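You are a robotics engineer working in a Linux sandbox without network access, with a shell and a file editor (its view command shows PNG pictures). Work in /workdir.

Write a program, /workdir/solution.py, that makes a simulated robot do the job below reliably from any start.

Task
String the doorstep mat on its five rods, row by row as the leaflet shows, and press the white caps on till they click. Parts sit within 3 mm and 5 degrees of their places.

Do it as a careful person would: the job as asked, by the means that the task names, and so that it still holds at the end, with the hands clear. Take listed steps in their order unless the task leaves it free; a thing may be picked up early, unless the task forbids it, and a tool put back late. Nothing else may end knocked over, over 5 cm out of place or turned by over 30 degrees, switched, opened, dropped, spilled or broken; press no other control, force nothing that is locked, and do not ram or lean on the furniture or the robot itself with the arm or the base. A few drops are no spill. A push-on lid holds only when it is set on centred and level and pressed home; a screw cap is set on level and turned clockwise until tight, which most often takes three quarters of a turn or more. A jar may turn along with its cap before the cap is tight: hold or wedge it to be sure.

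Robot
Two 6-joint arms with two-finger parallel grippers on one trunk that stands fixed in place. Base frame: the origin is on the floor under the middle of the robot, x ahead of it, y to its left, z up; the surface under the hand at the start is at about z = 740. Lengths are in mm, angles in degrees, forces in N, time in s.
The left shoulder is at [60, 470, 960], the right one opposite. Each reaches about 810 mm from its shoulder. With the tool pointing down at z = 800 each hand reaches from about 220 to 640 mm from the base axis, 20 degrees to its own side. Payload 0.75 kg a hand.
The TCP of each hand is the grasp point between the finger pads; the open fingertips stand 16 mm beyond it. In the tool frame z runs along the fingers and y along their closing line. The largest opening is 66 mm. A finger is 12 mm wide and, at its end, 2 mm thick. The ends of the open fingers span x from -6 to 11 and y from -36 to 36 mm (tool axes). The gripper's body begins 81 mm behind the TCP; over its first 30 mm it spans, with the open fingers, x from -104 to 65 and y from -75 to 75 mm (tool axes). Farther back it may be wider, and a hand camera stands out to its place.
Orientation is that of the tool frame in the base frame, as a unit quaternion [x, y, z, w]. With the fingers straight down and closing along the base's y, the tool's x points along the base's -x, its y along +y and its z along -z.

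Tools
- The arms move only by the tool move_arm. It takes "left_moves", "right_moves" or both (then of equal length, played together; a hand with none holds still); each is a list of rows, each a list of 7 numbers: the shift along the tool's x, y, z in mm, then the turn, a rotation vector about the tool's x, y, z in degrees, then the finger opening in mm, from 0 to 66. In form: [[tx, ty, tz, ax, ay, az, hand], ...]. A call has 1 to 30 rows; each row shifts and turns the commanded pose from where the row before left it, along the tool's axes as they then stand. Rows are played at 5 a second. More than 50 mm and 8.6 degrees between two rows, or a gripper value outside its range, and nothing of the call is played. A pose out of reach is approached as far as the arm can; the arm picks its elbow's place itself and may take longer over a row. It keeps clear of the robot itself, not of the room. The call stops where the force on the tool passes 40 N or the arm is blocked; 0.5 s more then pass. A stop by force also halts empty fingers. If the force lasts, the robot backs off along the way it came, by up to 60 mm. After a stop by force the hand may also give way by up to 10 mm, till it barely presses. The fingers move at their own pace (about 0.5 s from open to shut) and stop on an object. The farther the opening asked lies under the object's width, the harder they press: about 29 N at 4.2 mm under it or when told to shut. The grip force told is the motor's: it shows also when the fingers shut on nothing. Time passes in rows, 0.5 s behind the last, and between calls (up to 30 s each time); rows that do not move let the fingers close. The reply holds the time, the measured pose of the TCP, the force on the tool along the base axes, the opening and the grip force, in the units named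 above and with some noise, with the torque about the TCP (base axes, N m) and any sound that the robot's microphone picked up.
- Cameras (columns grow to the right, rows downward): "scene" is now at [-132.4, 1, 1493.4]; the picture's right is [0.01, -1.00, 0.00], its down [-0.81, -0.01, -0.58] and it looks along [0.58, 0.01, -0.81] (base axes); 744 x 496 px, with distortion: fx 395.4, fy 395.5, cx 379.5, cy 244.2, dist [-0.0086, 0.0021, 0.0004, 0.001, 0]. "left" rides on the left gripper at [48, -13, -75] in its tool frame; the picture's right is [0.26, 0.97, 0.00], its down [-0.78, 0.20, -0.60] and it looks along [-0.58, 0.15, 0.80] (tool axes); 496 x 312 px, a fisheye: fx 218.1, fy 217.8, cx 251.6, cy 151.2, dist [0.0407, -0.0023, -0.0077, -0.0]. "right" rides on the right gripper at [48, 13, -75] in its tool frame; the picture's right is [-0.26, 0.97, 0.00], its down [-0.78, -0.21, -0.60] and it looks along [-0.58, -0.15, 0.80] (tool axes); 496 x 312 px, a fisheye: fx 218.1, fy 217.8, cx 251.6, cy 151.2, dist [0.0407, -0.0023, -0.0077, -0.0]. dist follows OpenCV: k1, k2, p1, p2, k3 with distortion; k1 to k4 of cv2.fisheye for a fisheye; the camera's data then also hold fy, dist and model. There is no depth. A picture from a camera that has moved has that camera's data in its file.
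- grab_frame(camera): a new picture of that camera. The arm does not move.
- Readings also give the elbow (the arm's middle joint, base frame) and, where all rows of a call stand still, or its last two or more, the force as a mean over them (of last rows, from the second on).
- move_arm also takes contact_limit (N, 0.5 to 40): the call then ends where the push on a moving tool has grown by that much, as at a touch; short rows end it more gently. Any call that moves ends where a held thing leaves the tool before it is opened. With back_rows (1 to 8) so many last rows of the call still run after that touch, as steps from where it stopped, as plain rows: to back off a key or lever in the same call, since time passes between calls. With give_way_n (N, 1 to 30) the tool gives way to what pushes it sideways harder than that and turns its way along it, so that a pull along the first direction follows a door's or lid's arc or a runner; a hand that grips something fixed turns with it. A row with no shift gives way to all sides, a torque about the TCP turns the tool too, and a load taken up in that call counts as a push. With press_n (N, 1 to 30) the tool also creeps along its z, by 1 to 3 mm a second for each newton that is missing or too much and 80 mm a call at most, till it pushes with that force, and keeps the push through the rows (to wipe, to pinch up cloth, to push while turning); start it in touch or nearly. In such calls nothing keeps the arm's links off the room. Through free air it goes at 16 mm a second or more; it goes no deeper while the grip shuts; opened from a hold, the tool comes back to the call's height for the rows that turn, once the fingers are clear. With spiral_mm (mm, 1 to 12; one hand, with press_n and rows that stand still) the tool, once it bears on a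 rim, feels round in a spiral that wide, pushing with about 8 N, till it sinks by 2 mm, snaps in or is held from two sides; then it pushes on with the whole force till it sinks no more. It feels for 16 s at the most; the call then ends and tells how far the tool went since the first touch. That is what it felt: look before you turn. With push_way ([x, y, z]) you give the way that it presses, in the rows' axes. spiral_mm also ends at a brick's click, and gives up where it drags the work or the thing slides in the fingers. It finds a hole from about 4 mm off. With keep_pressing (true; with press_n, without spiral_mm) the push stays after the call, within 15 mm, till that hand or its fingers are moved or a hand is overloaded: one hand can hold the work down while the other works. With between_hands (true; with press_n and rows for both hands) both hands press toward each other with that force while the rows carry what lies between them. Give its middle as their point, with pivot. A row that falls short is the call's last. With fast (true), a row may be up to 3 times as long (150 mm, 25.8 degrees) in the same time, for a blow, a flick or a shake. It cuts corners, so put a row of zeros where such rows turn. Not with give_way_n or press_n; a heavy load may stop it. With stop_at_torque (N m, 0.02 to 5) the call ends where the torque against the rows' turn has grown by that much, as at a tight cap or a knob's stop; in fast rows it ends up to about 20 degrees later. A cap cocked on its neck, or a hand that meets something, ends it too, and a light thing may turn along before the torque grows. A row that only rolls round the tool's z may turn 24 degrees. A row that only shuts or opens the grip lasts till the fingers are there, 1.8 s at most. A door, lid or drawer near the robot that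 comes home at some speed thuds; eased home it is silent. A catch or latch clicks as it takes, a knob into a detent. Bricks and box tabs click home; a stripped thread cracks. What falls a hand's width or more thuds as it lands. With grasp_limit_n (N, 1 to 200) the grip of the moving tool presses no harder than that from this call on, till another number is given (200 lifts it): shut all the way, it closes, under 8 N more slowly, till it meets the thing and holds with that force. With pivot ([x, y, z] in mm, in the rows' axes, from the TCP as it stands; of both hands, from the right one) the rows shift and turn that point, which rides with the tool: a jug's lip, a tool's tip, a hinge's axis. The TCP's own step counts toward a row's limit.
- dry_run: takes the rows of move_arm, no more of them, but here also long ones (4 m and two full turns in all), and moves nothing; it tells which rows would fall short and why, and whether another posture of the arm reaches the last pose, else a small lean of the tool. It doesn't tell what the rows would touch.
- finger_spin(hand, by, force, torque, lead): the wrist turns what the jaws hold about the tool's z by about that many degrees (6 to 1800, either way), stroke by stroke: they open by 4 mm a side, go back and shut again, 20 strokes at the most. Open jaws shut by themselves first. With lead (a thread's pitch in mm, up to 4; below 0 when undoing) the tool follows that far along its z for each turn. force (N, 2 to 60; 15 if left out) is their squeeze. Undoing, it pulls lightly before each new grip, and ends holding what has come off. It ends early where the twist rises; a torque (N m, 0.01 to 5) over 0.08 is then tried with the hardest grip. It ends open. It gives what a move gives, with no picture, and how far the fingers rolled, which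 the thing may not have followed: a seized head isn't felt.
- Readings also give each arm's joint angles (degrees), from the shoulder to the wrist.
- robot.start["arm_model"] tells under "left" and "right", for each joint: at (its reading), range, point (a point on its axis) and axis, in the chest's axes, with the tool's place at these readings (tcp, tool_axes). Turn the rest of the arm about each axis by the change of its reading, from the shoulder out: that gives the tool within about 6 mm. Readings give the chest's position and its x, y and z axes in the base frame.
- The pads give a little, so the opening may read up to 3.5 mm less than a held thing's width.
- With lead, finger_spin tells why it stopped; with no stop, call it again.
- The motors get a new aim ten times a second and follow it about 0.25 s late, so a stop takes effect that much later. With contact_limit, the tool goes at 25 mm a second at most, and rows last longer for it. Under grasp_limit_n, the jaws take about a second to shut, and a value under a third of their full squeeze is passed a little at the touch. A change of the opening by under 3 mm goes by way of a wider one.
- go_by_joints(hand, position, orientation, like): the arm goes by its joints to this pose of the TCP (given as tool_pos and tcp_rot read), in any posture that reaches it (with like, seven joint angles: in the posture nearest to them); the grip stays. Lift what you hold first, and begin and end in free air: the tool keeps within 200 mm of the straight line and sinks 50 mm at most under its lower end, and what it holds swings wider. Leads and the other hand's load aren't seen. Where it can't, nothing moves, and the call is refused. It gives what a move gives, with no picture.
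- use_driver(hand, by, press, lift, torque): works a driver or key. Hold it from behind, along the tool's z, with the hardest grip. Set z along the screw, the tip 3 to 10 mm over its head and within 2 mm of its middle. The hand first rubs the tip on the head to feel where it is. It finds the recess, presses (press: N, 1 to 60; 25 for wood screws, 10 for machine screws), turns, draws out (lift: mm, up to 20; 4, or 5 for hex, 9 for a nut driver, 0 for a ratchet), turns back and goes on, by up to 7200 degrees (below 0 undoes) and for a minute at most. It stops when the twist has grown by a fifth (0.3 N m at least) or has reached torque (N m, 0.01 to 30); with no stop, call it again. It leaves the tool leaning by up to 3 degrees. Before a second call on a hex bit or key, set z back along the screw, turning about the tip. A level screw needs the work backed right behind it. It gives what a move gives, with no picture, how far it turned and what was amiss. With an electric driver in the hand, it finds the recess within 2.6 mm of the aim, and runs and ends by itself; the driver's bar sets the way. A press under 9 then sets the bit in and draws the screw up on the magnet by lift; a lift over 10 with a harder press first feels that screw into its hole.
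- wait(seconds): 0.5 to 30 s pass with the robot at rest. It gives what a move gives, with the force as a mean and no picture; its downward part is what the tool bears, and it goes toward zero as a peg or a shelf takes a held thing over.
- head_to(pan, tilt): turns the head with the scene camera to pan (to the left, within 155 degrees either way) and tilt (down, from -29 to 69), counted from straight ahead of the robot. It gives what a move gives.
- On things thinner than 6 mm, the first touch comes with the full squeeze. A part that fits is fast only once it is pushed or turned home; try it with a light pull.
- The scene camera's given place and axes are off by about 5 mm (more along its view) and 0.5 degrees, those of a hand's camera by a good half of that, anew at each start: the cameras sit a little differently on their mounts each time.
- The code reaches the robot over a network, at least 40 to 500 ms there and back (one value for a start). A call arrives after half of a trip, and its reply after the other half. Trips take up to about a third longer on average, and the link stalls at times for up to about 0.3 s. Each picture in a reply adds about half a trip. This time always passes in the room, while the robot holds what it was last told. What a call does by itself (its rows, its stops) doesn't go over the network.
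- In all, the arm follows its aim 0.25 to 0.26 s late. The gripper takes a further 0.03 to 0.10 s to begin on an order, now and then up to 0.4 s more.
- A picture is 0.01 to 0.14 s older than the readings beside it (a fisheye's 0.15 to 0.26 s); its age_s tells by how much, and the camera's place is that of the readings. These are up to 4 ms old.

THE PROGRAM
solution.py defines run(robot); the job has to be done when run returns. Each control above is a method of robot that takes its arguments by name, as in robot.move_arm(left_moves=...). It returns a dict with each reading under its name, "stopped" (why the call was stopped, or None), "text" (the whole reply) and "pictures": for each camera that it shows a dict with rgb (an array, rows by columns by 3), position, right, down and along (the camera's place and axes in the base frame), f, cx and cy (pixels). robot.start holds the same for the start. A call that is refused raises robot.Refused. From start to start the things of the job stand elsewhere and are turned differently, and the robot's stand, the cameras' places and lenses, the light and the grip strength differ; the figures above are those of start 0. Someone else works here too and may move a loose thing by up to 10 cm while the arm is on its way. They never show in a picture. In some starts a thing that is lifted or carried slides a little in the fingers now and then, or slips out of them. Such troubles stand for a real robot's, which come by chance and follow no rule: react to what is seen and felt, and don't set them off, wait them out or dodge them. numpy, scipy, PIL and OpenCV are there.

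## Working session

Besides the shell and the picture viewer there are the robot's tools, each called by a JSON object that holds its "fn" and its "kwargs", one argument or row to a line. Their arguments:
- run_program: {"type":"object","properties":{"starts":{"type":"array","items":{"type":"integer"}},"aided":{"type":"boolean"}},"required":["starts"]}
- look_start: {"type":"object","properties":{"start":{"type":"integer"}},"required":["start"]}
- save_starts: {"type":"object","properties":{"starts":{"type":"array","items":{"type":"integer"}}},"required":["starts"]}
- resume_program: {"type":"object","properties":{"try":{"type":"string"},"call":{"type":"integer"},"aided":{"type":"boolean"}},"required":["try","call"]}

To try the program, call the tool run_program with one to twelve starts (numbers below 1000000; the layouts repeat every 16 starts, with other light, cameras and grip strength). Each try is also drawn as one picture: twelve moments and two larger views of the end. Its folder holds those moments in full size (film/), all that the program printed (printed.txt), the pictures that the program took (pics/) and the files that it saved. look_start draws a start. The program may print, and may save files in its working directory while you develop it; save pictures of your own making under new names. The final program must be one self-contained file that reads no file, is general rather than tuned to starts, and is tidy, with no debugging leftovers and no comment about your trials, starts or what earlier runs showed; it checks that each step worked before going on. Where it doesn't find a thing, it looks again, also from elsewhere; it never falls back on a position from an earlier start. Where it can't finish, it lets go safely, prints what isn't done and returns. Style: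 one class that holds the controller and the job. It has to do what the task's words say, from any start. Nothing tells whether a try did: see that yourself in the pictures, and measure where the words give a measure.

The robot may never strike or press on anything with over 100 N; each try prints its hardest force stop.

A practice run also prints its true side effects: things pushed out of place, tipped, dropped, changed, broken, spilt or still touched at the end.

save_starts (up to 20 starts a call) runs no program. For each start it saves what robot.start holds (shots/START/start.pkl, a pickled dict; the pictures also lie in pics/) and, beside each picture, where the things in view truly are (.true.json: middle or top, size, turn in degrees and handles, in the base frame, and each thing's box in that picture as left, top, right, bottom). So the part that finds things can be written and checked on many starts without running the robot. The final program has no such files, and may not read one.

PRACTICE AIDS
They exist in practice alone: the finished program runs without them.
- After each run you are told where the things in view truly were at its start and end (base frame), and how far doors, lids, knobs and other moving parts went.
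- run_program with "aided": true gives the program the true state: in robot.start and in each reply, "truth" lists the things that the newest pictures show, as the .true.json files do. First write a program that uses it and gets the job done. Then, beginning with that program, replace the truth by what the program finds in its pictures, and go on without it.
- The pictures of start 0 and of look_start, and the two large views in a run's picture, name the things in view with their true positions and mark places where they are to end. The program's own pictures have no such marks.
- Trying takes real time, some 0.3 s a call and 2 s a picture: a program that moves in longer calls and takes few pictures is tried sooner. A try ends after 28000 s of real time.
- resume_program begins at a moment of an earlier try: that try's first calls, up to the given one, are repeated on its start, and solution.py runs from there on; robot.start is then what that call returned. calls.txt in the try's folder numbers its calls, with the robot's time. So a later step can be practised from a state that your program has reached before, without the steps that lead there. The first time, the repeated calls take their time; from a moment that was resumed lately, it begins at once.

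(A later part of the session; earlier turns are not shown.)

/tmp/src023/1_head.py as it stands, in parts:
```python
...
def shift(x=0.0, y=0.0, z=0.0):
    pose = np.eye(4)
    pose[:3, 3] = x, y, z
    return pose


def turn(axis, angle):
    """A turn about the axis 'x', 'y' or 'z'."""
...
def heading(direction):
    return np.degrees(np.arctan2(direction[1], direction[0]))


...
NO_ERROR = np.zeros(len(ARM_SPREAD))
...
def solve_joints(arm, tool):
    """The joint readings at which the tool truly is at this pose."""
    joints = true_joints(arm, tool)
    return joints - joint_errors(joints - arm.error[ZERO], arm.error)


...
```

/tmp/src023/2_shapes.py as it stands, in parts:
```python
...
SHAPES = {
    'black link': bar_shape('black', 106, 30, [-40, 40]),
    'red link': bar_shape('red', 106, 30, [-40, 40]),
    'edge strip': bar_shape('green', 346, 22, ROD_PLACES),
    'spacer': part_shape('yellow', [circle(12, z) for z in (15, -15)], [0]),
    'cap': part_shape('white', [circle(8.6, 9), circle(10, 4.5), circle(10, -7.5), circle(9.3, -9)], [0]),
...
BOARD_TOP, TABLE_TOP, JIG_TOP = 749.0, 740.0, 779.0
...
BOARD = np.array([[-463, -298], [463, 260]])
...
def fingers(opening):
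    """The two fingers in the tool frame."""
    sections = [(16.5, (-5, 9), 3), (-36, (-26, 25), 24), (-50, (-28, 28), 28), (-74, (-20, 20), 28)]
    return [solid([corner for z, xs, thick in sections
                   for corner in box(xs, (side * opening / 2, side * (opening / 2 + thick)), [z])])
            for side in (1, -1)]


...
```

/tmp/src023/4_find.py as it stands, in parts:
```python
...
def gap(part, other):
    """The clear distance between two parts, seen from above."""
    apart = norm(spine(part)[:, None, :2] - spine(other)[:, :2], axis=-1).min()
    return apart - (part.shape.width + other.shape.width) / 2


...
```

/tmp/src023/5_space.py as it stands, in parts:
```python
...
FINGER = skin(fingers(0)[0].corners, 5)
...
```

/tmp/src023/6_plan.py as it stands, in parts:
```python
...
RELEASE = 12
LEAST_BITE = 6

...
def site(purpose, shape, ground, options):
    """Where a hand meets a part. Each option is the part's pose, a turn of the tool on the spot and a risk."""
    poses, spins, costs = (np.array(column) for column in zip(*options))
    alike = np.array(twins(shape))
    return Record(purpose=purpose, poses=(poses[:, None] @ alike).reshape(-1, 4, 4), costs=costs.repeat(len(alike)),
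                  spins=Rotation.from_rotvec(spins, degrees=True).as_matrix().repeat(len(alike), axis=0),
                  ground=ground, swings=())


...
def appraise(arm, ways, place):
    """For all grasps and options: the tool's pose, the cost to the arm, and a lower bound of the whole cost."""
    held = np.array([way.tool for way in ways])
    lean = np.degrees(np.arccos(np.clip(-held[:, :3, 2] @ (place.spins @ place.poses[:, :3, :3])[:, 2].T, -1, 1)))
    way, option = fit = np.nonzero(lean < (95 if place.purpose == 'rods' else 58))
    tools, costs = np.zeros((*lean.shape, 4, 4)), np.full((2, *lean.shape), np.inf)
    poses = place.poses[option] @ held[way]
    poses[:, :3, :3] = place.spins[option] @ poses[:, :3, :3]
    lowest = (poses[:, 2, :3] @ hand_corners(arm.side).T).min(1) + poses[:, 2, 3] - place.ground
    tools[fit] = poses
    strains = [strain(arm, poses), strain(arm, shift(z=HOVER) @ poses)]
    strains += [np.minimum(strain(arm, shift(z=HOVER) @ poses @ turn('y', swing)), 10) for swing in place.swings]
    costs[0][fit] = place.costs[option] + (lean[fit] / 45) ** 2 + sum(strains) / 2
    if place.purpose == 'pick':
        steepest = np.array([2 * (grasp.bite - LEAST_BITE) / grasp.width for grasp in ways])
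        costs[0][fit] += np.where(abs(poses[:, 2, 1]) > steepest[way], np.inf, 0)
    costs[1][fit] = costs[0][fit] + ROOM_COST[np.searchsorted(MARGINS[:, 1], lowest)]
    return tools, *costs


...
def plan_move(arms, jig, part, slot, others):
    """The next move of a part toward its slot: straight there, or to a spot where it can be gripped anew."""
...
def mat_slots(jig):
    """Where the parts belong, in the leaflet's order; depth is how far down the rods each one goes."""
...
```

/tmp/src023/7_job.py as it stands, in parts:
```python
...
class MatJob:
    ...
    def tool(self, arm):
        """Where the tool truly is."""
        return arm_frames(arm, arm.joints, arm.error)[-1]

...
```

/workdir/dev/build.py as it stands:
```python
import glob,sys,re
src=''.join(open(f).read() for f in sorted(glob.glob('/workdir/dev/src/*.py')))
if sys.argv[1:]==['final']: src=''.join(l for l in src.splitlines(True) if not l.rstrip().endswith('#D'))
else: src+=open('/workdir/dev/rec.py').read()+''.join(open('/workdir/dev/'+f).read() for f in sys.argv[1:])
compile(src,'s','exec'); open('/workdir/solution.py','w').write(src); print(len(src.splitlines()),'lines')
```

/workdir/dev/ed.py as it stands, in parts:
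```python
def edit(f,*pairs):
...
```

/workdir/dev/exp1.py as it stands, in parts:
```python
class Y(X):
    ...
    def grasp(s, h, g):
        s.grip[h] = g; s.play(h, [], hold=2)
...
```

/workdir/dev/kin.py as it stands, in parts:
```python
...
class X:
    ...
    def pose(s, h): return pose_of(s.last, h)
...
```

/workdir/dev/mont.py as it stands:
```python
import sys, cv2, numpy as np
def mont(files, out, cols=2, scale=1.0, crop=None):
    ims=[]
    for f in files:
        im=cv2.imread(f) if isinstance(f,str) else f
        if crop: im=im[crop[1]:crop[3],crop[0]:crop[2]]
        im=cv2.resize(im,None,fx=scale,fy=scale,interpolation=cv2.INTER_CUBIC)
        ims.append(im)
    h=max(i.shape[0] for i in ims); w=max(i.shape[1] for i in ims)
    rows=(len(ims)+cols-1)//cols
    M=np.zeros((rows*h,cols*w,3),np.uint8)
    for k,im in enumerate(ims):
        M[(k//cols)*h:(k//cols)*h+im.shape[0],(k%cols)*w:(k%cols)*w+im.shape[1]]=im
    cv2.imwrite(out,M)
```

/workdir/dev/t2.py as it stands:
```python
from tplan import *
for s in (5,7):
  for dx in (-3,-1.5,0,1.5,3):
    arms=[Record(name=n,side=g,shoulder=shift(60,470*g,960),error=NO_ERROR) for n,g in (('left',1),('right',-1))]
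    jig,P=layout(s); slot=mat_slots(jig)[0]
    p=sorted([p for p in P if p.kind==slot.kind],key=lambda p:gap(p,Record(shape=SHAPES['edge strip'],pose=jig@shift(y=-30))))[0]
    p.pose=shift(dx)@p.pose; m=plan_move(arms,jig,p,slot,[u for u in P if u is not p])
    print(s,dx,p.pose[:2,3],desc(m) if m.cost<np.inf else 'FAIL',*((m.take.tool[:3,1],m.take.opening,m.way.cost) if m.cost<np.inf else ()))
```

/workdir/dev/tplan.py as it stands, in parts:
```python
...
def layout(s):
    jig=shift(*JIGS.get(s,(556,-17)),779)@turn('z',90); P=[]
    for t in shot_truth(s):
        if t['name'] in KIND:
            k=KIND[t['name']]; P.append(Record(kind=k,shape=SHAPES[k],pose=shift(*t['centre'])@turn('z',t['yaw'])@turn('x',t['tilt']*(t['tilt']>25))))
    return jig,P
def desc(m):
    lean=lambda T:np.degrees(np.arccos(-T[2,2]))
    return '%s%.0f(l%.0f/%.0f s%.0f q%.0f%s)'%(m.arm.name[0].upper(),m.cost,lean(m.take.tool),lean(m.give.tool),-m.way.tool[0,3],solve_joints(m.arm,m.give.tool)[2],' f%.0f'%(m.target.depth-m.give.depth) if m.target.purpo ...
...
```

```bash
cd /workdir/dev; export OMP_NUM_THREADS=1; cat lib.py; cat > t3.py <<'EOF'
from tplan import *
def one3(a):
    s,n,dx,dy,yaw=a
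    arms=[Record(name=n_,side=g,shoulder=shift(60,470*g,960),error=NO_ERROR) for n_,g in (('left',1),('right',-1))]
    jig,P=layout(s); slots=mat_slots(jig); slot=slots[n]
    C=sorted([p for p in P if p.kind==slot.kind],key=lambda p:gap(p,Record(shape=SHAPES['edge strip'],pose=jig@shift(y=-30))))
    p=C[n]; P=[u for u in P if all(u is not c for c in C[:n+1])]+slots[:n]
    p.pose=shift(dx,dy)@p.pose@turn('z',yaw); m=plan_move(arms,jig,p,slot,P)
    return (s,dx,dy,yaw,p.pose[:2,3].round(),round(heading(p.pose[:3,0])),desc(m) if m.cost<np.inf else 'FAIL',*(('tilt %.0f'%np.degrees(np.arcsin(m.take.tool[2,1])),'skew %.0f'%np.degrees(np.arcsin((inv(p.pose)@m.take.tool)[0,1])),'bite',m.way.bite,'q',solve_joints(m.arm,m.take.tool).round(),m.take.opening,round(m.take.cost,1)) if m.cost<np.inf else ()))
if __name__=='__main__':
    for o in Pool(2).imap(one3,[(4,1,dx,0,yaw) for dx in (-3,0,3,6,10) for yaw in (-5,0,5)]): print(*o,flush=True)
EOF
python build.py; python t3.py
```

```text
import glob,json,pickle,sys,os
for f in sorted(glob.glob(os.environ.get('SRC','/workdir/dev/src')+'/*.py')): exec(compile(open(f).read(),f,'exec'))
sys.path.insert(0,'/workdir/dev')
from mont import mont
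np.set_printoptions(precision=2,suppress=True,linewidth=170)
SHORT={'black mat link':'black','red mat link':'red','round spacer':'spacer','long edge strip':'strip','rod cap':'cap'}
def shot_truth(s):
    seen={}
    for f in glob.glob('/workdir/shots/%d/pics/*.true.json'%s):
        d=json.load(open(f)); d=d if isinstance(d,list) else d.get('things',d)
        for t in d: seen[(t['name'],tuple(t['centre']))]=t
    return list(seen.values())
def load(run):
    """log of a run with the pictures put back"""
    d=glob.glob('/workdir/runs/%s'%run)[0]; L=pickle.load(open(d+'/log.pkl','rb'))
    files={c:sorted(glob.glob(d+'/pics/*_%s.png'%c),key=lambda f:int(os.path.basename(f).split('_')[0])) for c in ('scene','left','right')}
    for l in L:
        for c,p in l[2].get('pictures',{}).items():
            if files[c]:
                p['file']=files[c].pop(0)
                if 'rgb' not in p: p['rgb']=cv2.imread(p['file'])[...,::-1].copy()
    return L
def truth_of(L):
    seen={}
    for l in L:
        for t in l[2].get('truth',[]): seen[(t['name'],tuple(np.round(np.array(t['centre'])/4)))]=t
    return list(seen.values())
D9=['009_start%d'%s for s in (33,35,36,37,38,39,41,42,43,45,46,47)]
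KIND={'black mat link':'black link','red mat link':'red link','round spacer':'spacer','long edge strip':'edge strip','rod cap':'cap'}
def tool_of(r,n): T=shift(*r[n+'_tool_pos']); T[:3,:3]=Rotation.from_quat(r[n+'_tcp_rot']).as_matrix(); return T
def views_of(L):
    O={n:Record(name=n,side=g,shoulder=shift(60,470*g,960),signs=np.array([-g,1,1,-g,1,-g]),error=NO_ERROR,spread=ARM_SPREAD) for n,g in (('left',1),('right',-1))}
    for n,a in O.items(): a.mount=inv(tool_of(L[0][2],n))@camera_pose(L[0][2]['pictures'][n])
    arms=list(O.values()); O['scene']=Record(name='scene',error=np.zeros(6),spread=HEAD_SPREAD); V=[]
    for i,l in enumerate(L):
        r=l[2]
        if 'left_tool_pos' in r:
            for a in arms: a.joints=sharpen(a,np.delete(r[a.name+'_joint angles'],2)*a.signs,tool_of(r,a.name)); a.width=r[a.name+'_grip_width']
        if l[0]=='grab_frame': c=l[1]['camera']; V.append(make_view(r['pictures'][c],O[c])); V[-1].call=i
    return O,V
def true_parts(L):
    P=[]
    for t in truth_of(L):
        if t['name'] in KIND:
            k=KIND[t['name']]; T=shift(*t['centre'])@turn('z',t['yaw'])@turn('x',90*(t['tilt']>60))
            P.append(Record(kind=k,shape=SHAPES[k],pose=T,tilt=t['tilt']))
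    return P
def draw(v,things,s=2,crop=None):
    im=cv2.resize(v.rgb[...,::-1],None,fx=s,fy=s,interpolation=cv2.INTER_CUBIC)
    for t in things:
        p,_=model_edges(t.shape,carry(inv(t.pose),v.eye)); p=carry(t.pose,p); uv=(project(v,p[visible(v,p)])+.5)*s-.5
        for u in uv: cv2.circle(im,tuple(np.int32(u*16)),12,(255,255,0),-1,cv2.LINE_AA,4)
    if crop is not None: im=cv2.getRectSubPix(im,crop[1],tuple(map(float,(project(v,crop[0])*s).round())))
    return im[::-1,::-1].copy() if v.on_hand else im
def calibrated(r):
    L=load(r); O,V=views_of(L); A,jig,S,M=pickle.load(open('/workdir/dev/cal_%s.p'%r,'rb'))
    for n in O: O[n].error=A[n]['error']; O[n].tint=A[n]['tint']
    for v in V: place_view(v)
    return L,O,V,Record(kind='jig',shape=JIG,pose=jig),[Record(kind=k,shape=SHAPES[k],pose=p) for k,p in S],M
def state(r):
    d=glob.glob('/workdir/runs/%s'%r)[0]; L=load(r); S=pickle.load(open(d+'/state.pkl','rb'))
    O={n:Record(name=n,side=g,shoulder=shift(60,470*g,960),signs=np.array([-g,1,1,-g,1,-g]),spread=ARM_SPREAD) for n,g in (('left',1),('right',-1))}
    for n,a in O.items(): a.mount=inv(tool_of(L[0][2],n))@camera_pose(L[0][2]['pictures'][n])
    O['scene']=Record(name='scene',spread=HEAD_SPREAD)
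    for n in O: vars(O[n]).update(S['owners'][n])
    def view(i):
        c=L[i][1]['camera']; a=O[c]
        if c!='scene':
            r=[l[2] for l in L[:i] if 'left_tool_pos' in l[2]][-1]
            a.joints=sharpen(a,np.delete(r[c+'_joint angles'],2)*a.signs,tool_of(r,c)); a.width=r[c+'_grip_width']
        return make_view(L[i][2]['pictures'][c],a)
    return Record(L=L,O=O,jig=S['jig'],keep=S['keep'],view=view)
1715 lines
4 -3 0 -5 [733. 323.] -75 L33(l34/57 s20 q104 @376,193) tilt 24 skew -0 bite 12 q [ -6.  63.  46. -22.  43.  86.] 59.2 8.6
4 -3 0 0 [733. 323.] -70 L32(l31/56 s-20 q109 @376,193) tilt -24 skew -0 bite 12 q [  -9.   62.   46.  -10.   42. -109.] 59.2 7.9
4 -3 0 5 [733. 323.] -65 L31(l34/57 s20 q104 @376,193) tilt 24 skew 0 bite 12 q [ -8.  60.  52. -15.  36.  71.] 59.2 6.8
4 0 0 -5 [736. 323.] -75 L34(l34/57 s40 q65 @376,-167) tilt 24 skew -0 bite 12 q [ -5.  61.  48. -24.  42.  90.] 59.2 7.5
4 0 0 0 [736. 323.] -70 L32(l34/57 s20 q104 @376,193) tilt 24 skew 0 bite 12 q [ -7.  62.  47. -19.  40.  79.] 59.2 7.8
4 0 0 5 [736. 323.] -65 L32(l34/57 s10 q107 @376,193) tilt 24 skew 0 bite 12 q [ -9.  62.  47. -13.  39.  69.] 59.2 8.0
4 3 0 -5 [739. 323.] -75 L36(l28/54 s40 q108 @376,193) tilt 24 skew -0 bite 12 q [-8. 64. 42. -7. 47. 74.] 59.2 10.3
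4 3 0 0 [739. 323.] -70 L33(l34/57 s40 q99 @376,193) tilt 24 skew 0 bite 12 q [ -6.  60.  51. -21.  39.  82.] 59.2 6.9
4 3 0 5 [739. 323.] -65 L32(l34/57 s20 q104 @376,193) tilt 24 skew 0 bite 12 q [ -8.  61.  48. -14.  38.  71.] 59.2 7.5
4 6 0 -5 [742. 323.] -75 L36(l34/57 s40 q65 @376,-167) tilt 24 skew -0 bite 12 q [ -5.  63.  44. -23.  44.  89.] 59.2 9.5
4 6 0 0 [742. 323.] -70 L34(l34/57 s20 q104 @376,193) tilt 24 skew 0 bite 12 q [ -7.  64.  44. -18.  42.  78.] 59.2 10.4
4 6 0 5 [742. 323.] -65 L35(l34/57 s20 q104 @376,193) tilt 24 skew 0 bite 12 q [ -8.  62.  47. -14.  39.  70.] 59.2 10.6
4 10 0 -5 [746. 323.] -75 L39(l34/57 s40 q65 @376,-167) tilt 24 skew -0 bite 12 q [ -5.  65.  42. -23.  45.  88.] 59.2 13.4
4 10 0 0 [746. 323.] -70 L37(l34/57 s40 q65 @376,-167) tilt 24 skew 0 bite 12 q [ -5.  62.  47. -20.  41.  81.] 59.2 10.6
4 10 0 5 [746. 323.] -65 L36(l34/57 s40 q65 @376,-167) tilt 24 skew 0 bite 12 q [ -7.  60.  51. -16.  37.  74.] 59.2 9.5
```

{"fn": "look_start", "kwargs": {
  "start": 4
}}

```text
t: 0.0
left_tool_pos: [305.2, 180.3, 1078.5]
left_tcp_rot: [0.0, 1.0, 0.005, -0.002]
left_wrist_force: [0.5, -0.4, 0.2]
left_moment: [0.02, 0.0, -0.01]
left_grip_width: 66.0
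left_grasp_force: 0.1
left_joint angles: [49.8, 4.5, 0.0, 81.0, 0.0, 95.1, 49.7]
left_elbow: [113.2, 406.8, 1253.9]
right_tool_pos: [328.5, -132.3, 1056.7]
right_tcp_rot: [-0.003, 1.0, -0.003, -0.003]
right_wrist_force: [-0.5, -0.2, 0.2]
right_moment: [0.05, 0.02, -0.02]
right_grip_width: 66.0
right_grasp_force: 0.0
right_joint angles: [51.5, 14.8, 0.0, 71.0, 0.1, 94.8, 51.2]
right_elbow: [144.0, -365.0, 1235.1]
chest position: [-0.1, -0.1, 960.3]
chest axes: [[1.0, 0.0004, 0.0], [-0.0004, 1.0, 0.0], [0.0, 0.0, 1.0]]
head pan, tilt: [6.8, 58.2]
pictures: runs/024_start4/pics/000_scene.png, runs/024_start4/pics/000_right.png, runs/024_start4/pics/000_left.png
```

View /workdir/runs/024_start4/pics/000_scene.png

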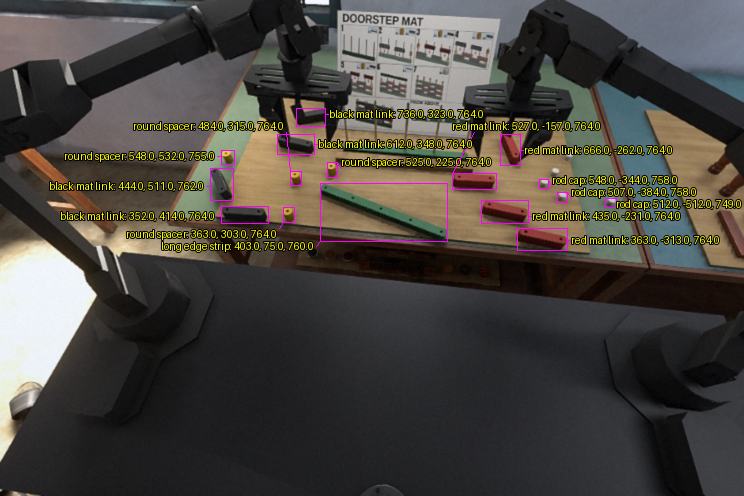

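```bash
cd /workdir/dev; cat src/5_space.py; grep -n "" ../runs/023_start388/log.txt | sed -n 60,130p | cut -c1-220
```

```text
# ---------------------------------------------------------------- room to move

# The left hand behind its fingers: slide, motor, wrist, top block, camera stalk and camera.
HAND_BODIES = [box((-18, 18), (-76, 76), (-98, -73)) + box((-33, 31), (-30, 30), [-98]),
               box((-39, 14), (-21, 21), (-134, -86)),
               np.vstack([circle(43, -134), circle(38, -215)]),
               box((-109, -39), (-26, 26), (-137, -113)) + box([-101], (-26, 26), [-96]),
               box((18, 46), (-18, -6), (-91, -82)),
               box((43, 63), (-23, -5), [-81]) + box([53], (-23, -5), (-91, -71))]
FOREARM_BODIES = [box((-26, 26), (-48, 48), (-100, 20)), box((-24, 24), (-35, 35), (-300, -100))]
HAND, FOREARM = (np.vstack([skin(body) for body in bodies]) for bodies in (HAND_BODIES, FOREARM_BODIES))
FINGER = skin(fingers(0)[0].corners, 5)

# The tops of the robot's stand and of its shoulders.
ROBOT_BODIES = [np.array(box((-200, 182), (-650, 650), [840])), *(circle(85, 1000) + [60, y, 0] for y in (470, -470))]

# Grades of room: how far the hand stays beside and above everything else.
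MARGINS = np.array([(0, 1), (2, 1.5), (4, 2), (6, 3), (10, 4), (18, 22)])
SNUG, FREE = 3, len(MARGINS)
MAP_CORNER, MAP_CELL, MAP_SIZE = np.array([-200, -1000]), 2, np.array([650, 1000])

# Turns of shoulder and elbow that raise the hand.
LIFTS = np.array([[0, -back, fold, 0, 0, 0] for back, fold in
                  [(2, 0), (5, 0), (10, 2), (16, 4), (23, 8), (20, 20), (32, 12), (36, 28), (46, 20)]])


def height_maps(jig, parts):
    """The heights of all that is on and around the table, grown by each of the margins."""
    fixtures = [box(*BOARD.T, [BOARD_TOP - JIG_TOP]), RAILS.corners, JIG.rim]
    fixtures += [circle(2.5, ROD_LENGTH) + place * X for place in ROD_PLACES]
    fixtures += [box((-212, 212), (-101 - 133 * up, 133 * up - 367), [271 * up - 22]) for up in np.linspace(0, 1, 35)]
    blocks = [carry(jig, np.array(fixture)) for fixture in fixtures]
    blocks += [carry(part.pose, part.shape.corners) for part in parts]
    blocks += ROBOT_BODIES
    heights = np.full(MAP_SIZE[::-1], TABLE_TOP, np.float32)
    for block in sorted(blocks, key=lambda block: block[:, 2].max()):
        outline = cv2.convexHull(np.rint((block[:, :2] - MAP_CORNER) * 16 / MAP_CELL).astype(np.int32))
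        cv2.fillConvexPoly(heights, outline, float(block[:, 2].max()), shift=4)
    maps = []
    for beside, above in MARGINS:
        disc = cv2.getStructuringElement(cv2.MORPH_ELLIPSE, (int(2 * beside / MAP_CELL) + 1,) * 2)
        maps.append(cv2.dilate(heights, disc).ravel() + float(above))
    return np.array(maps)


@lru_cache(maxsize=None)
def hand_points(side, opening):
    finger = FINGER + opening / 2 * Y
    return np.vstack([HAND * [1, side, 1], finger, finger * [1, -1, 1]])


@lru_cache(maxsize=None)
def hand_corners(side):
    points = hand_points(side, 36)
    return points[ConvexHull(points).vertices]


def headroom(maps, arm, joints, opening, load=np.zeros((0, 3))):
    """How far the arm and its load could sink from here without losing each grade of room."""
    frames = arm_frames(arm, joints, arm.error)
    points = np.vstack([carry(frames[3], FOREARM), carry(frames[5], hand_points(arm.side, round(opening))),
                        carry(frames[5], load)])
    column, row = (np.clip((points[:, i] - MAP_CORNER[i]) / MAP_CELL + 0.5, 0, MAP_SIZE[i] - 1).astype(int)
                   for i in (0, 1))
    return (points[:, 2] - maps.take(row * MAP_SIZE[0] + column, axis=1)).min(1)


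def find_path(maps, arm, end):
    """Joint readings that lead the arm and its load up, across through free air and down to the end, or None."""
    def room(joints):
        return (headroom(maps, arm, joints, arm.opening or arm.width, arm.load) > -3).sum()

    def free(start, stop, grade):
        count = 4 + int(abs(stop - start) @ [1.2, 1.2, 0.9, 0.4, 0.4, 0.3])
        return all(room(start + (stop - start) * (i * 0.618 % 1)) >= grade for i in range(1, count))

    def ways_up(joints):
        return [lift for lift in LIFTS if room(joints + lift) == FREE and free(joints, joints + lift, room(joints) - 1)]

    for up, down in sorted(product(ways_up(arm.joints), ways_up(end)), key=lambda pair: np.abs(pair).sum()):
        path = np.clip([arm.joints + up, end + down, end], *JOINT_RANGE)
        if free(*path[:2], FREE):
            return path
    return None


60:114     glide [0.0 0.0 153.6] miss [1.7 1.8 -3.1 -0.2 0.2 0.2] F [0.8 0.1 -3.9] w 35.10 q3 40.10
61:115     travel [250.0 520.0 1050.0] miss [-2.3 0.2 0.4 -0.9 -1.0 -0.0] w 35.10
62:116   changes [0.05 0.10 0.19]
63:116   sits black link scene [0.01 -0.20 -0.23] 0.65 0.97
64:117   changes [0.05 0.10 0.19]
65:117   sits black link scene [0.00 -0.00 0.01] 0.19 0.00
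66:118     travel [710.1 354.0 821.3] miss [-1.1 2.4 -3.8 0.4 0.5 0.1] w 65.90
67:119   inspect black link [737.8 325.7 763.4] [-0.76 0.07 -0.59] up 1.00 [0.85] 0.95 True
68:119 PLAN 1 black link [737.8 325.7 763.4] left 31.54 rest [-20.0 0.0 21.8] lean 34 56 depth 0 t 201
69:120     travel [730.8 344.5 833.8] miss [-0.2 0.4 -1.5 0.3 0.3 0.1] w 58.90
70:121     glide [0.2 -0.4 -17.2] miss [-0.5 -0.9 -2.5 -0.1 0.5 0.0] F [-6.1 0.3 2.7] w 58.90 q3 47.73
71:123   near [-0.22 -0.32 -0.23 -0.30 0.11 -0.16] [0.83]
72:123   near share 0.94
73:124     glide [0.4 0.7 -13.1] miss [-0.6 -1.4 0.9 -0.1 -0.0 0.1] F [-6.1 0.9 3.1] w 58.90 q3 48.66
74:125     glide [0.6 1.4 -14.9] miss [1.1 0.1 1.7 -0.0 -0.2 -0.4] F [-8.7 1.3 2.4] w 58.90 q3 47.80
75:126     glide [-1.1 -0.1 -1.7] miss [-0.8 1.3 -5.2 0.2 0.0 -0.1] F [4.3 0.4 1.3] w 58.90 q3 48.72
76:127     glide [0.8 -1.3 5.2] miss [-0.7 1.7 -2.0 0.2 0.2 0.1] F [8.8 -0.3 -3.0] w 58.90 q3 48.59
77:128     glide [0.7 -1.7 2.0] miss [-0.16 0.10 0.62 -0.31 0.06 0.38] F [8.3 -1.0 -4.3] w 58.90 q3 48.57
78:130   near [-0.47 -0.29 0.23 -0.15 0.34 -0.12] [0.83 0.84]
79:130   near share 0.94
80:131   gripped 0.00 23.20
81:132 SETBACK the fingers did not close on the black link
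82:133     glide [0.0 0.0 8.7] miss [-0.4 0.2 -6.9 0.0 0.2 -0.0] F [13.0 -1.4 -4.1] w 59.20 q3 48.19
83:134     travel [250.0 520.0 1050.0] miss [-2.8 -0.5 2.6 -0.4 -0.6 0.2] w 59.20
84:135   changes [0.05 0.10 0.19]
85:135   sits black link scene [0.03 -0.01 0.12] 0.24 0.00
86:135   found black link [761.7 329.9 764.0] 0.48 scene
87:136     travel [353.3 397.1 830.9] miss [0.4 0.2 1.1 0.4 -0.0 -0.2] w 65.90
88:137   inspect black link [351.0 415.2 764.3] [-2.2 0.0 1.0] up 0.99 [0.76] 0.75 True
89:138     travel [370.8 410.5 830.9] miss [-0.7 -0.9 -1.5 -0.1 0.4 0.0] w 65.90
90:139   inspect black link [350.9 415.4 764.2] [-2.4 0.2 0.9] up 0.99 [0.76 0.69] 0.63 True
91:139 PLAN 1 black link [350.9 415.4 764.2] left 23.65 rest [20.0 0.0 20.2] lean 20 55 depth 0 t 243
92:140     travel [354.4 395.8 827.6] miss [1.6 1.9 1.0 0.3 -0.3 0.3] w 58.90
93:141     glide [-1.6 -1.9 -14.2] miss [0.75 -0.37 0.32 -0.05 -0.27 -0.10] F [0.2 -0.8 3.0] w 58.90 q3 120.47
94:143   near [0.33 -0.20 -0.38 0.12 -0.09 -0.03] [0.67]
95:143   near share 0.93
96:144     glide [-0.4 0.2 -15.9] miss [-0.88 0.98 -0.40 0.17 0.22 -0.04] F [-1.0 0.9 2.8] w 58.90 q3 120.84
97:145     glide [0.9 -1.0 -13.6] miss [-0.62 -0.22 -0.61 -0.01 0.22 0.09] F [-0.9 0.6 2.0] w 58.90 q3 120.86
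98:147   near [0.39 -0.11 -0.40 0.20 -0.16 -0.08] [0.67 0.63]
99:147   near share 0.93
100:149   gripped 24.40 23.20
101:150     glide [0.0 0.0 26.3] miss [-0.1 -1.1 0.7 -0.6 -0.4 0.0] F [0.2 -0.5 -6.4] w 23.90 q3 120.85
102:152   held [-0.02 -0.56 0.66 -0.03 -0.51 0.10] [0.70] at [351.9 414.1 790.5]
103:154     travel [431.7 398.6 808.5] miss [-0.7 -1.1 -2.0 0.0 0.6 0.3] w 23.90
104:155     glide [0.7 1.1 -18.5] miss [-0.73 -0.73 0.28 -0.09 0.16 -0.12] F [-3.0 -0.8 4.0] w 23.90 q3 144.05
105:156     glide [0.7 0.7 -7.3] miss [-0.57 0.49 0.23 -0.07 0.08 -0.12] F [-2.4 -0.6 4.3] w 23.90 q3 143.64
106:157     glide [0.6 -0.5 -3.7] miss [2.3 0.7 1.4 -0.1 -0.2 0.2] F [-3.3 0.5 6.5] w 23.90 q3 143.12
107:159     glide [-30.5 21.4 25.3] miss [0.6 -1.5 2.4 0.4 -0.8 -0.1] F [1.7 0.0 -7.4] w 35.80 q3 149.97
108:161     travel [250.0 520.0 1050.0] miss [-0.3 3.0 -3.5 -0.5 0.3 0.1] w 35.80
109:162   changes [0.05 0.10 0.19]
110:162   sits black link scene [0.01 -0.01 0.03] 0.19 0.00
111:162   found black link [456.9 398.4 760.6] 0.81 scene
112:163     travel [477.6 410.4 826.4] miss [-0.8 -0.4 -2.1 0.2 0.3 -0.0] w 65.90
113:164   inspect black link [456.8 398.2 760.4] [-0.00 -0.19 -0.20] up -0.00 [0.87] 0.99 True
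114:165     travel [450.7 421.6 826.4] miss [-0.9 -0.1 2.0 0.1 0.1 0.0] w 65.90
115:166   inspect black link [457.4 398.1 760.3] [0.50 -0.30 -0.27] up 0.00 [0.86 0.76] 1.00 True
116:166 PLAN 1 black link [457.4 398.1 760.3] left 6.45 rods [-10.0 -13.4 0.0] lean 24 90 depth 120 t 313
117:167     travel [466.0 403.2 815.8] miss [-0.5 0.6 -2.7 0.2 0.3 -0.2] w 65.90
118:168     glide [0.5 -0.6 -9.4] miss [1.1 -0.8 1.8 -0.2 -0.2 0.2] F [1.1 -0.6 2.8] w 65.90 q3 87.34
119:170   near [-0.49 0.42 0.03 0.03 -0.10 -0.04] [0.86]
120:170   near share 0.92
121:171     glide [-1.5 0.9 -17.0] miss [0.07 0.10 0.58 -0.17 -0.25 -0.11] F [1.2 0.3 2.2] w 65.90 q3 88.02
122:172     glide [-0.1 -0.1 -14.6] miss [-1.0 0.4 -0.9 -0.0 0.2 -0.1] F [-5.0 0.7 2.4] w 65.90 q3 87.98
123:173     glide [1.0 -0.4 0.9] miss [-0.6 0.4 -1.3 -0.0 0.1 -0.0] F [-7.4 0.1 2.4] w 65.90 q3 87.89
124:175   near [-0.59 0.21 0.17 0.09 -0.26 -0.03] [0.86 0.84]
125:175   near share 0.92
126:177   gripped 29.50 30.00
127:178     glide [0.0 0.0 25.1] miss [1.2 -0.8 -0.2 -0.2 -0.3 -0.1] F [3.0 0.0 -5.5] w 29.50 q3 87.31
128:180   held [-0.95 -0.30 -0.24 0.14 -0.15 0.09] [0.84] at [458.5 397.0 786.1]
129:182     travel [596.5 7.0 990.5] miss [0.3 -0.2 -9.9 1.3 0.7 -0.0] w 29.50
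130:183     glide [-0.3 0.2 -18.6] miss [1.0 -0.1 2.4 -0.1 0.0 0.1] F [0.0 -0.7 1.9] w 29.50 q3 73.51
```

```bash
cd /workdir/dev; export OMP_NUM_THREADS=1; PYTHONPATH=. python - <<'EOF'
from ed import edit
edit('6_plan.py','LEAST_BITE = 6','LEAST_BITE = 4.5','2 * (grasp.bite - LEAST_BITE) / grasp.width','(grasp.bite - LEAST_BITE) / grasp.width')
EOF
python t3.py; python t2.py; python tplan.py $(seq 0 15) > /tmp/p_24.txt; grep -c FAIL /tmp/p_24.txt; python - <<'EOF'
a=open('/tmp/p_new.txt').read().splitlines(); b=open('/tmp/p_24.txt').read().splitlines()
import re
for x,y in zip(a,b):
    X=re.split(r' (?=[bsrec]:)',x); Y=re.split(r' (?=[bsrec]:)',re.sub(r' t\d+$','',y))
    for u,v in zip(X,Y):
        if u!=v: print(X[0],u,'->',v)
EOF
```

```text
4 -3 0 -5 [733. 323.] -75 L49(l34/57 s20 q104 @376,193) tilt 24 skew -0 bite 17 q [ -6.  63.  46. -22.  42.  87.] 47.2 26.3
4 -3 0 0 [733. 323.] -70 L34(l30/57 s40 q99 @376,193) tilt 17 skew -0 bite 17 q [ -5.  64.  43. -21.  50.  79.] 59.2 8.9
4 -3 0 5 [733. 323.] -65 L31(l30/57 s40 q65 @376,-167) tilt 17 skew 0 bite 12 q [ -6.  61.  48. -19.  46.  73.] 59.2 4.7
4 0 0 -5 [736. 323.] -75 L50(l34/57 s40 q99 @376,193) tilt 24 skew -0 bite 17 q [ -5.  62.  48. -24.  42.  90.] 47.2 24.9
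4 0 0 0 [736. 323.] -70 L37(l30/57 s40 q99 @376,193) tilt 17 skew -0 bite 12 q [ -5.  64.  41. -21.  51.  79.] 59.2 10.7
4 0 0 5 [736. 323.] -65 L32(l30/57 s40 q65 @376,-167) tilt 17 skew 0 bite 12 q [ -6.  62.  46. -18.  47.  73.] 59.2 6.3
4 3 0 -5 [739. 323.] -75 L51(l34/57 s40 q99 @376,193) tilt 24 skew -0 bite 17 q [ -5.  63.  46. -24.  43.  89.] 47.2 25.8
4 3 0 0 [739. 323.] -70 L43(l30/57 s40 q99 @376,193) tilt 17 skew -0 bite 12 q [ -5.  65.  39. -20.  52.  78.] 59.2 16.9
4 3 0 5 [739. 323.] -65 L32(l30/57 s40 q65 @376,-167) tilt 17 skew 0 bite 12 q [ -6.  63.  44. -18.  48.  72.] 59.2 6.2
4 6 0 -5 [742. 323.] -75 L53(l34/57 s40 q99 @376,193) tilt 24 skew -0 bite 17 q [ -5.  64.  44. -23.  44.  89.] 47.2 27.5
4 6 0 0 [742. 323.] -70 L50(l34/57 s40 q99 @376,193) tilt 24 skew 0 bite 17 q [ -6.  61.  49. -20.  39.  82.] 47.2 24.6
4 6 0 5 [742. 323.] -65 L35(l30/57 s40 q99 @376,193) tilt 17 skew 0 bite 12 q [ -6.  64.  42. -18.  49.  72.] 59.2 9.0
4 10 0 -5 [746. 323.] -75 L58(l34/57 s40 q99 @376,193) tilt 24 skew -0 bite 17 q [ -5.  65.  42. -23.  45.  88.] 47.2 33.0
4 10 0 0 [746. 323.] -70 L51(l34/57 s40 q99 @376,193) tilt 24 skew 0 bite 17 q [ -5.  63.  47. -20.  41.  82.] 47.2 25.6
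4 10 0 5 [746. 323.] -65 L42(l30/57 s40 q99 @376,193) tilt 17 skew 0 bite 12 q [ -6.  65.  39. -17.  50.  71.] 59.2 15.5
5 -3 [605.  82.] L32(l43/43 s40 q58 f0) [1.   0.09 0.  ] 31.2 8.60923076923077
5 -1.5 [606.5  82. ] L33(l43/43 s40 q58 f0) [1.   0.09 0.  ] 31.2 8.60923076923077
5 0 [608.  82.] L33(l43/43 s40 q58 f0) [ 1.   -0.    0.09] 31.2 8.60923076923077
5 1.5 [609.5  82. ] L26(l43/43 s40 q58 f0) [1.   0.09 0.  ] 35.2 8.60923076923077
5 3 [611.  82.] L22(l50/50 s40 q63 f0) [1.   0.09 0.  ] 35.2 8.60923076923077
7 -3 [614. 119.] L30(l43/43 s20 q68 f0) [1.   0.09 0.  ] 35.2 6.6523076923076925
7 -1.5 [615.5 119. ] L21(l43/43 s20 q68 f0) [1.   0.09 0.  ] 35.2 6.6523076923076925
7 0 [617. 119.] L22(l35/35 s40 q66 f0) [ 0.98  0.17 -0.09] 47.2 8.60923076923077
7 1.5 [618.5 119. ] L21(l35/35 s40 q66 f0) [1.   0.09 0.  ] 35.2 8.60923076923077
7 3 [620. 119.] L18(l35/35 s40 q66 f0) [ 0.98  0.17 -0.09] 47.2 8.60923076923077
0
4:  b:L32(l34/57 s20 q104 @376,193)L6(l25/90 s10 q73 f34) -> b:L37(l30/57 s40 q99 @376,193)L6(l25/90 s10 q73 f34)
```

```bash
cd /workdir/dev; export OMP_NUM_THREADS=1; sed -e 's/m=plan_move(arms,jig,p,slot,P)/m=plan_removal(arms,jig,p,P)/' t3.py > t4.py; python t4.py; python - <<'EOF'
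from lib import *
print(FINGER.min(0),FINGER.max(0)); print(fingers(0)[0].corners); print(BOARD,BOARD_TOP,TABLE_TOP)
for k,s in SHAPES.items(): print(k,s.length,s.width,s.height)
EOF
```

```text
4 -3 0 -5 [733. 323.] -75 L17(l50/50 s40 q79 @496,33) tilt 0 skew -24 bite 17 q [  1.  64.  52. -58.  45.  88.] 59.2 12.3
4 -3 0 0 [733. 323.] -70 L12(l50/50 s20 q76 @496,33) tilt 0 skew -24 bite 17 q [ -2.  63.  55. -59.  38.  85.] 59.2 9.3
4 -3 0 5 [733. 323.] -65 L8(l30/25 s40 q67 @496,33) tilt 17 skew 0 bite 17 q [ -6.  61.  48. -19.  45.  73.] 59.2 5.0
4 0 0 -5 [736. 323.] -75 L19(l50/50 s40 q79 @496,33) tilt 0 skew -24 bite 12 q [  1.  64.  50. -57.  46.  86.] 59.2 12.9
4 0 0 0 [736. 323.] -70 L13(l43/43 s40 q77 @496,33) tilt 0 skew -24 bite 17 q [ -1.  62.  52. -45.  43.  73.] 59.2 8.8
4 0 0 5 [736. 323.] -65 L10(l38/35 s40 q73 @496,33) tilt 17 skew 0 bite 17 q [ -3.  61.  52. -36.  42.  90.] 59.2 6.1
4 3 0 -5 [739. 323.] -75 L23(l50/50 s40 q79 @496,33) tilt 0 skew -24 bite 12 q [  1.  65.  48. -56.  47.  85.] 59.2 16.8
4 3 0 0 [739. 323.] -70 L13(l50/50 s40 q79 @496,33) tilt 0 skew -24 bite 17 q [  0.  62.  55. -60.  40.  86.] 59.2 9.1
4 3 0 5 [739. 323.] -65 L10(l30/25 s40 q67 @496,33) tilt 17 skew 0 bite 17 q [ -6.  63.  44. -18.  47.  73.] 59.2 6.9
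4 6 0 -5 [742. 323.] -75 L29(l50/50 s40 q80 @496,33) tilt 0 skew -24 bite 8 q [  1.  65.  47. -55.  47.  84.] 59.2 19.5
4 6 0 0 [742. 323.] -70 L14(l50/50 s40 q79 @496,33) tilt 0 skew -24 bite 17 q [  0.  63.  54. -59.  40.  85.] 59.2 9.9
4 6 0 5 [742. 323.] -65 L11(l38/35 s40 q73 @496,33) tilt 17 skew 0 bite 17 q [ -3.  63.  48. -35.  43.  88.] 59.2 7.4
4 10 0 -5 [746. 323.] -75 L36(l34/25 s40 q67 @496,33) tilt 24 skew -0 bite 17 q [ -5.  65.  42. -23.  45.  88.] 47.2 33.0
4 10 0 0 [746. 323.] -70 L16(l50/50 s40 q79 @496,33) tilt 0 skew -24 bite 17 q [  0.  64.  52. -58.  41.  84.] 59.2 12.0
4 10 0 5 [746. 323.] -65 L13(l50/50 s40 q79 @496,33) tilt 0 skew -24 bite 23 q [ -1.  62.  58. -61.  34.  85.] 59.2 8.7
[-28.   0. -74.] [28.  28.  16.5]
[[ -5.    0.   16.5]
 [ -5.    3.   16.5]
 [  9.    0.   16.5]
 [  9.    3.   16.5]
 [-26.    0.  -36. ]
 [-26.   24.  -36. ]
 [ 25.    0.  -36. ]
 [ 25.   24.  -36. ]
 [-28.    0.  -50. ]
 [-28.   28.  -50. ]
 [ 28.    0.  -50. ]
 [ 28.   28.  -50. ]
 [-20.    0.  -74. ]
 [-20.   28.  -74. ]
 [ 20.    0.  -74. ]
 [ 20.   28.  -74. ]]
[[-463 -298]
 [ 463  260]] 749.0 740.0
black link 106.0 23.2 30.0
red link 106.0 23.2 30.0
edge strip 346.0 23.2 22.0
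spacer 24.0 24.0 30.0
cap 20.0 20.0 18.0
```

```bash
cd /workdir/dev; export OMP_NUM_THREADS=1; PYTHONPATH=. python - <<'EOF'
from ed import edit
edit('6_plan.py','LEAST_BITE = 4.5\n','LEAST_BITE = 4.5\nPAD_ENDS = 13\n',
'''    poses = place.poses[option] @ held[way]
    poses[:, :3, :3] = place.spins[option] @ poses[:, :3, :3]
''','''    poses = place.poses[option] @ held[way] @ shift(z=PAD_ENDS)
    poses[:, :3, :3] = place.spins[option] @ poses[:, :3, :3]
    poses = poses @ shift(z=-PAD_ENDS)
''',"a turn of the tool on the spot and a risk","a turn of the tool about its pads and a risk")
EOF
python t3.py; python t4.py; python t2.py; python tplan.py $(seq 0 15) > /tmp/p_24.txt; grep -c FAIL /tmp/p_24.txt; cat > pdiff.py <<'EOF'
import re,sys
a=open(sys.argv[1]).read().splitlines(); b=open(sys.argv[2]).read().splitlines()
for x,y in zip(a,b):
    X=re.split(r' (?=[bsrec]:)',re.sub(r' t\d+$','',x)); Y=re.split(r' (?=[bsrec]:)',re.sub(r' t\d+$','',y))
    for u,v in zip(X,Y):
        if u!=v: print(X[0],u,'->',v)
EOF
python pdiff.py /tmp/p_new.txt /tmp/p_24.txt
```

```text
4 -3 0 -5 [733. 323.] -75 L33(l34/57 s20 q104 @376,193) tilt 24 skew -0 bite 17 q [ -7.  62.  48. -23.  41.  87.] 47.2 10.4
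4 -3 0 0 [733. 323.] -70 L32(l30/57 s40 q99 @376,193) tilt 17 skew -0 bite 12 q [ -5.  62.  45. -21.  49.  80.] 59.2 5.7
4 -3 0 5 [733. 323.] -65 L30(l30/57 s40 q65 @376,-167) tilt 17 skew 0 bite 12 q [ -6.  60.  50. -19.  45.  73.] 59.2 4.4
4 0 0 -5 [736. 323.] -75 L34(l34/57 s20 q104 @376,193) tilt 24 skew -0 bite 17 q [ -7.  63.  47. -23.  42.  87.] 47.2 11.3
4 0 0 0 [736. 323.] -70 L33(l34/57 s20 q104 @376,193) tilt 24 skew 0 bite 17 q [ -8.  61.  50. -19.  38.  80.] 47.2 9.9
4 0 0 5 [736. 323.] -65 L31(l30/57 s40 q65 @376,-167) tilt 17 skew 0 bite 12 q [ -6.  61.  48. -19.  46.  73.] 59.2 4.7
4 3 0 -5 [739. 323.] -75 L35(l34/57 s40 q99 @376,193) tilt 24 skew -0 bite 17 q [ -5.  62.  49. -24.  41.  90.] 47.2 10.2
4 3 0 0 [739. 323.] -70 L34(l34/57 s20 q104 @376,193) tilt 24 skew 0 bite 17 q [ -8.  62.  48. -19.  39.  79.] 47.2 10.5
4 3 0 5 [739. 323.] -65 L31(l30/57 s40 q65 @376,-167) tilt 17 skew 0 bite 12 q [ -6.  62.  46. -18.  47.  73.] 59.2 5.3
4 6 0 -5 [742. 323.] -75 L36(l34/57 s40 q99 @376,193) tilt 24 skew -0 bite 17 q [ -5.  62.  47. -24.  42.  90.] 47.2 10.9
4 6 0 0 [742. 323.] -70 L35(l34/57 s20 q104 @376,193) tilt 24 skew 0 bite 17 q [ -8.  63.  46. -19.  40.  79.] 47.2 11.5
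4 6 0 5 [742. 323.] -65 L32(l30/57 s40 q65 @376,-167) tilt 17 skew 0 bite 12 q [ -6.  63.  44. -18.  48.  72.] 59.2 6.3
4 10 0 -5 [746. 323.] -75 L38(l34/57 s40 q99 @376,193) tilt 24 skew -0 bite 17 q [ -5.  64.  45. -23.  43.  89.] 47.2 12.9
4 10 0 0 [746. 323.] -70 L35(l34/57 s40 q99 @376,193) tilt 24 skew 0 bite 17 q [ -6.  61.  49. -20.  39.  82.] 47.2 10.1
4 10 0 5 [746. 323.] -65 L34(l34/57 s40 q99 @376,193) tilt 24 skew 0 bite 17 q [ -7.  60.  53. -16.  36.  74.] 47.2 9.3
4 -3 0 -5 [733. 323.] -75 L12(l34/25 s20 q62 @496,33) tilt 24 skew -0 bite 17 q [ -7.  62.  48. -23.  41.  87.] 47.2 10.4
4 -3 0 0 [733. 323.] -70 L11(l30/25 s40 q67 @496,33) tilt 17 skew -0 bite 17 q [ -5.  63.  45. -21.  49.  80.] 47.2 7.2
4 -3 0 5 [733. 323.] -65 L9(l38/35 s20 q69 @496,33) tilt 17 skew 0 bite 17 q [ -5.  62.  50. -35.  42.  87.] 47.2 6.8
4 0 0 -5 [736. 323.] -75 L13(l34/25 s20 q62 @496,33) tilt 24 skew -0 bite 17 q [ -7.  63.  47. -23.  42.  87.] 47.2 11.3
4 0 0 0 [736. 323.] -70 L11(l34/25 s20 q62 @496,33) tilt 24 skew 0 bite 17 q [ -8.  61.  50. -19.  38.  80.] 47.2 9.9
4 0 0 5 [736. 323.] -65 L9(l30/25 s40 q67 @496,33) tilt 17 skew 0 bite 17 q [ -6.  61.  48. -19.  45.  73.] 47.2 6.0
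4 3 0 -5 [739. 323.] -75 L14(l34/25 s40 q67 @496,33) tilt 24 skew -0 bite 17 q [ -5.  62.  49. -24.  41.  90.] 47.2 10.2
4 3 0 0 [739. 323.] -70 L12(l43/43 s40 q77 @496,33) tilt 0 skew -24 bite 17 q [ -1.  62.  52. -45.  42.  73.] 59.2 7.7
4 3 0 5 [739. 323.] -65 L10(l38/35 s40 q73 @496,33) tilt 17 skew 0 bite 17 q [ -3.  61.  52. -36.  42.  90.] 47.2 6.2
4 6 0 -5 [742. 323.] -75 L14(l34/25 s40 q67 @496,33) tilt 24 skew -0 bite 17 q [ -5.  62.  47. -24.  42.  90.] 47.2 10.9
4 6 0 0 [742. 323.] -70 L13(l34/25 s20 q62 @496,33) tilt 24 skew 0 bite 17 q [ -8.  63.  46. -19.  40.  79.] 47.2 11.5
4 6 0 5 [742. 323.] -65 L10(l38/35 s40 q73 @496,33) tilt 17 skew 0 bite 17 q [ -3.  62.  50. -36.  43.  89.] 47.2 6.7
4 10 0 -5 [746. 323.] -75 L16(l34/25 s40 q67 @496,33) tilt 24 skew -0 bite 17 q [ -5.  64.  45. -23.  43.  89.] 47.2 12.9
4 10 0 0 [746. 323.] -70 L13(l34/25 s40 q67 @496,33) tilt 24 skew 0 bite 17 q [ -6.  61.  49. -20.  39.  82.] 47.2 10.1
4 10 0 5 [746. 323.] -65 L11(l43/43 s40 q77 @496,33) tilt 0 skew -24 bite 17 q [ -2.  61.  54. -44.  38.  68.] 59.2 7.0
5 -3 [605.  82.] FAIL
5 -1.5 [606.5  82. ] L32(l43/43 s40 q58 f0) [1.   0.09 0.  ] 31.2 8.60923076923077
5 0 [608.  82.] L33(l43/43 s40 q58 f0) [1.   0.09 0.  ] 35.2 8.60923076923077
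5 1.5 [609.5  82. ] L33(l43/43 s40 q58 f0) [ 1.   -0.    0.09] 31.2 8.60923076923077
5 3 [611.  82.] L26(l43/43 s40 q58 f0) [1.   0.09 0.  ] 35.2 8.60923076923077
7 -3 [614. 119.] L21(l35/35 s40 q66 f0) [ 0.98  0.17 -0.09] 35.2 8.60923076923077
7 -1.5 [615.5 119. ] L22(l43/43 s20 q68 f0) [1.   0.09 0.  ] 35.2 6.6523076923076925
7 0 [617. 119.] L21(l35/35 s40 q66 f0) [1.   0.09 0.  ] 35.2 8.60923076923077
7 1.5 [618.5 119. ] L21(l35/35 s40 q66 f0) [1.   0.09 0.  ] 35.2 8.60923076923077
7 3 [620. 119.] L18(l35/35 s40 q66 f0) [ 0.98  0.17 -0.09] 47.2 8.60923076923077
0
0:  r:R16(l23/15 s-0 q56 @406,23)L7(l50/50 s-0 q37 f47) -> r:R16(l19/15 s-0 q56 @406,23)L7(l50/50 s-0 q37 f47)
0:  e:L19(l26/20 s-0 q64 @406,-16)R4(l50/50 s10 q39 f0) -> e:R14(l52/50 s10 q38 f0)
1:  b:L6(l44/43 s20 q56 f5) -> b:L7(l43/43 s20 q56 f0)
1:  r:R27(l25/25 s40 q103 @366,-56)L7(l50/50 s-0 q37 f47) -> r:R28(l25/25 s40 q103 @366,-56)L7(l50/50 s-0 q37 f47)
2:  b:L11(l30/25 s20 q36 f0) -> b:L10(l30/25 s20 q36 f0)
3:  b:L6(l43/43 s20 q57 f11) -> b:L6(l44/43 s20 q56 f5)
4:  b:L6(l43/43 s20 q40 f11) -> b:L7(l43/43 s20 q40 f11)
4:  b:L32(l34/57 s20 q104 @376,193)L6(l25/90 s10 q73 f34) -> b:L33(l34/57 s20 q104 @376,193)L6(l25/90 s10 q73 f34)
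7:  b:L22(l35/35 s40 q66 f0) -> b:L21(l35/35 s40 q66 f0)
11:  b:R13(l52/50 s-0 q48 f71) -> b:R13(l51/50 s-0 q48 f71)
12:  r:R7(l0/0 s10 q53 @446,-47)L2(l43/43 s-0 q46 f0) -> r:L14(l50/50 s40 q60 f14)
13:  b:L19(l26/20 s-20 q105 @366,103)R8(l43/43 s10 q43 f62) -> b:L19(l23/15 s10 q70 @366,103)R8(l43/43 s10 q43 f62)
```

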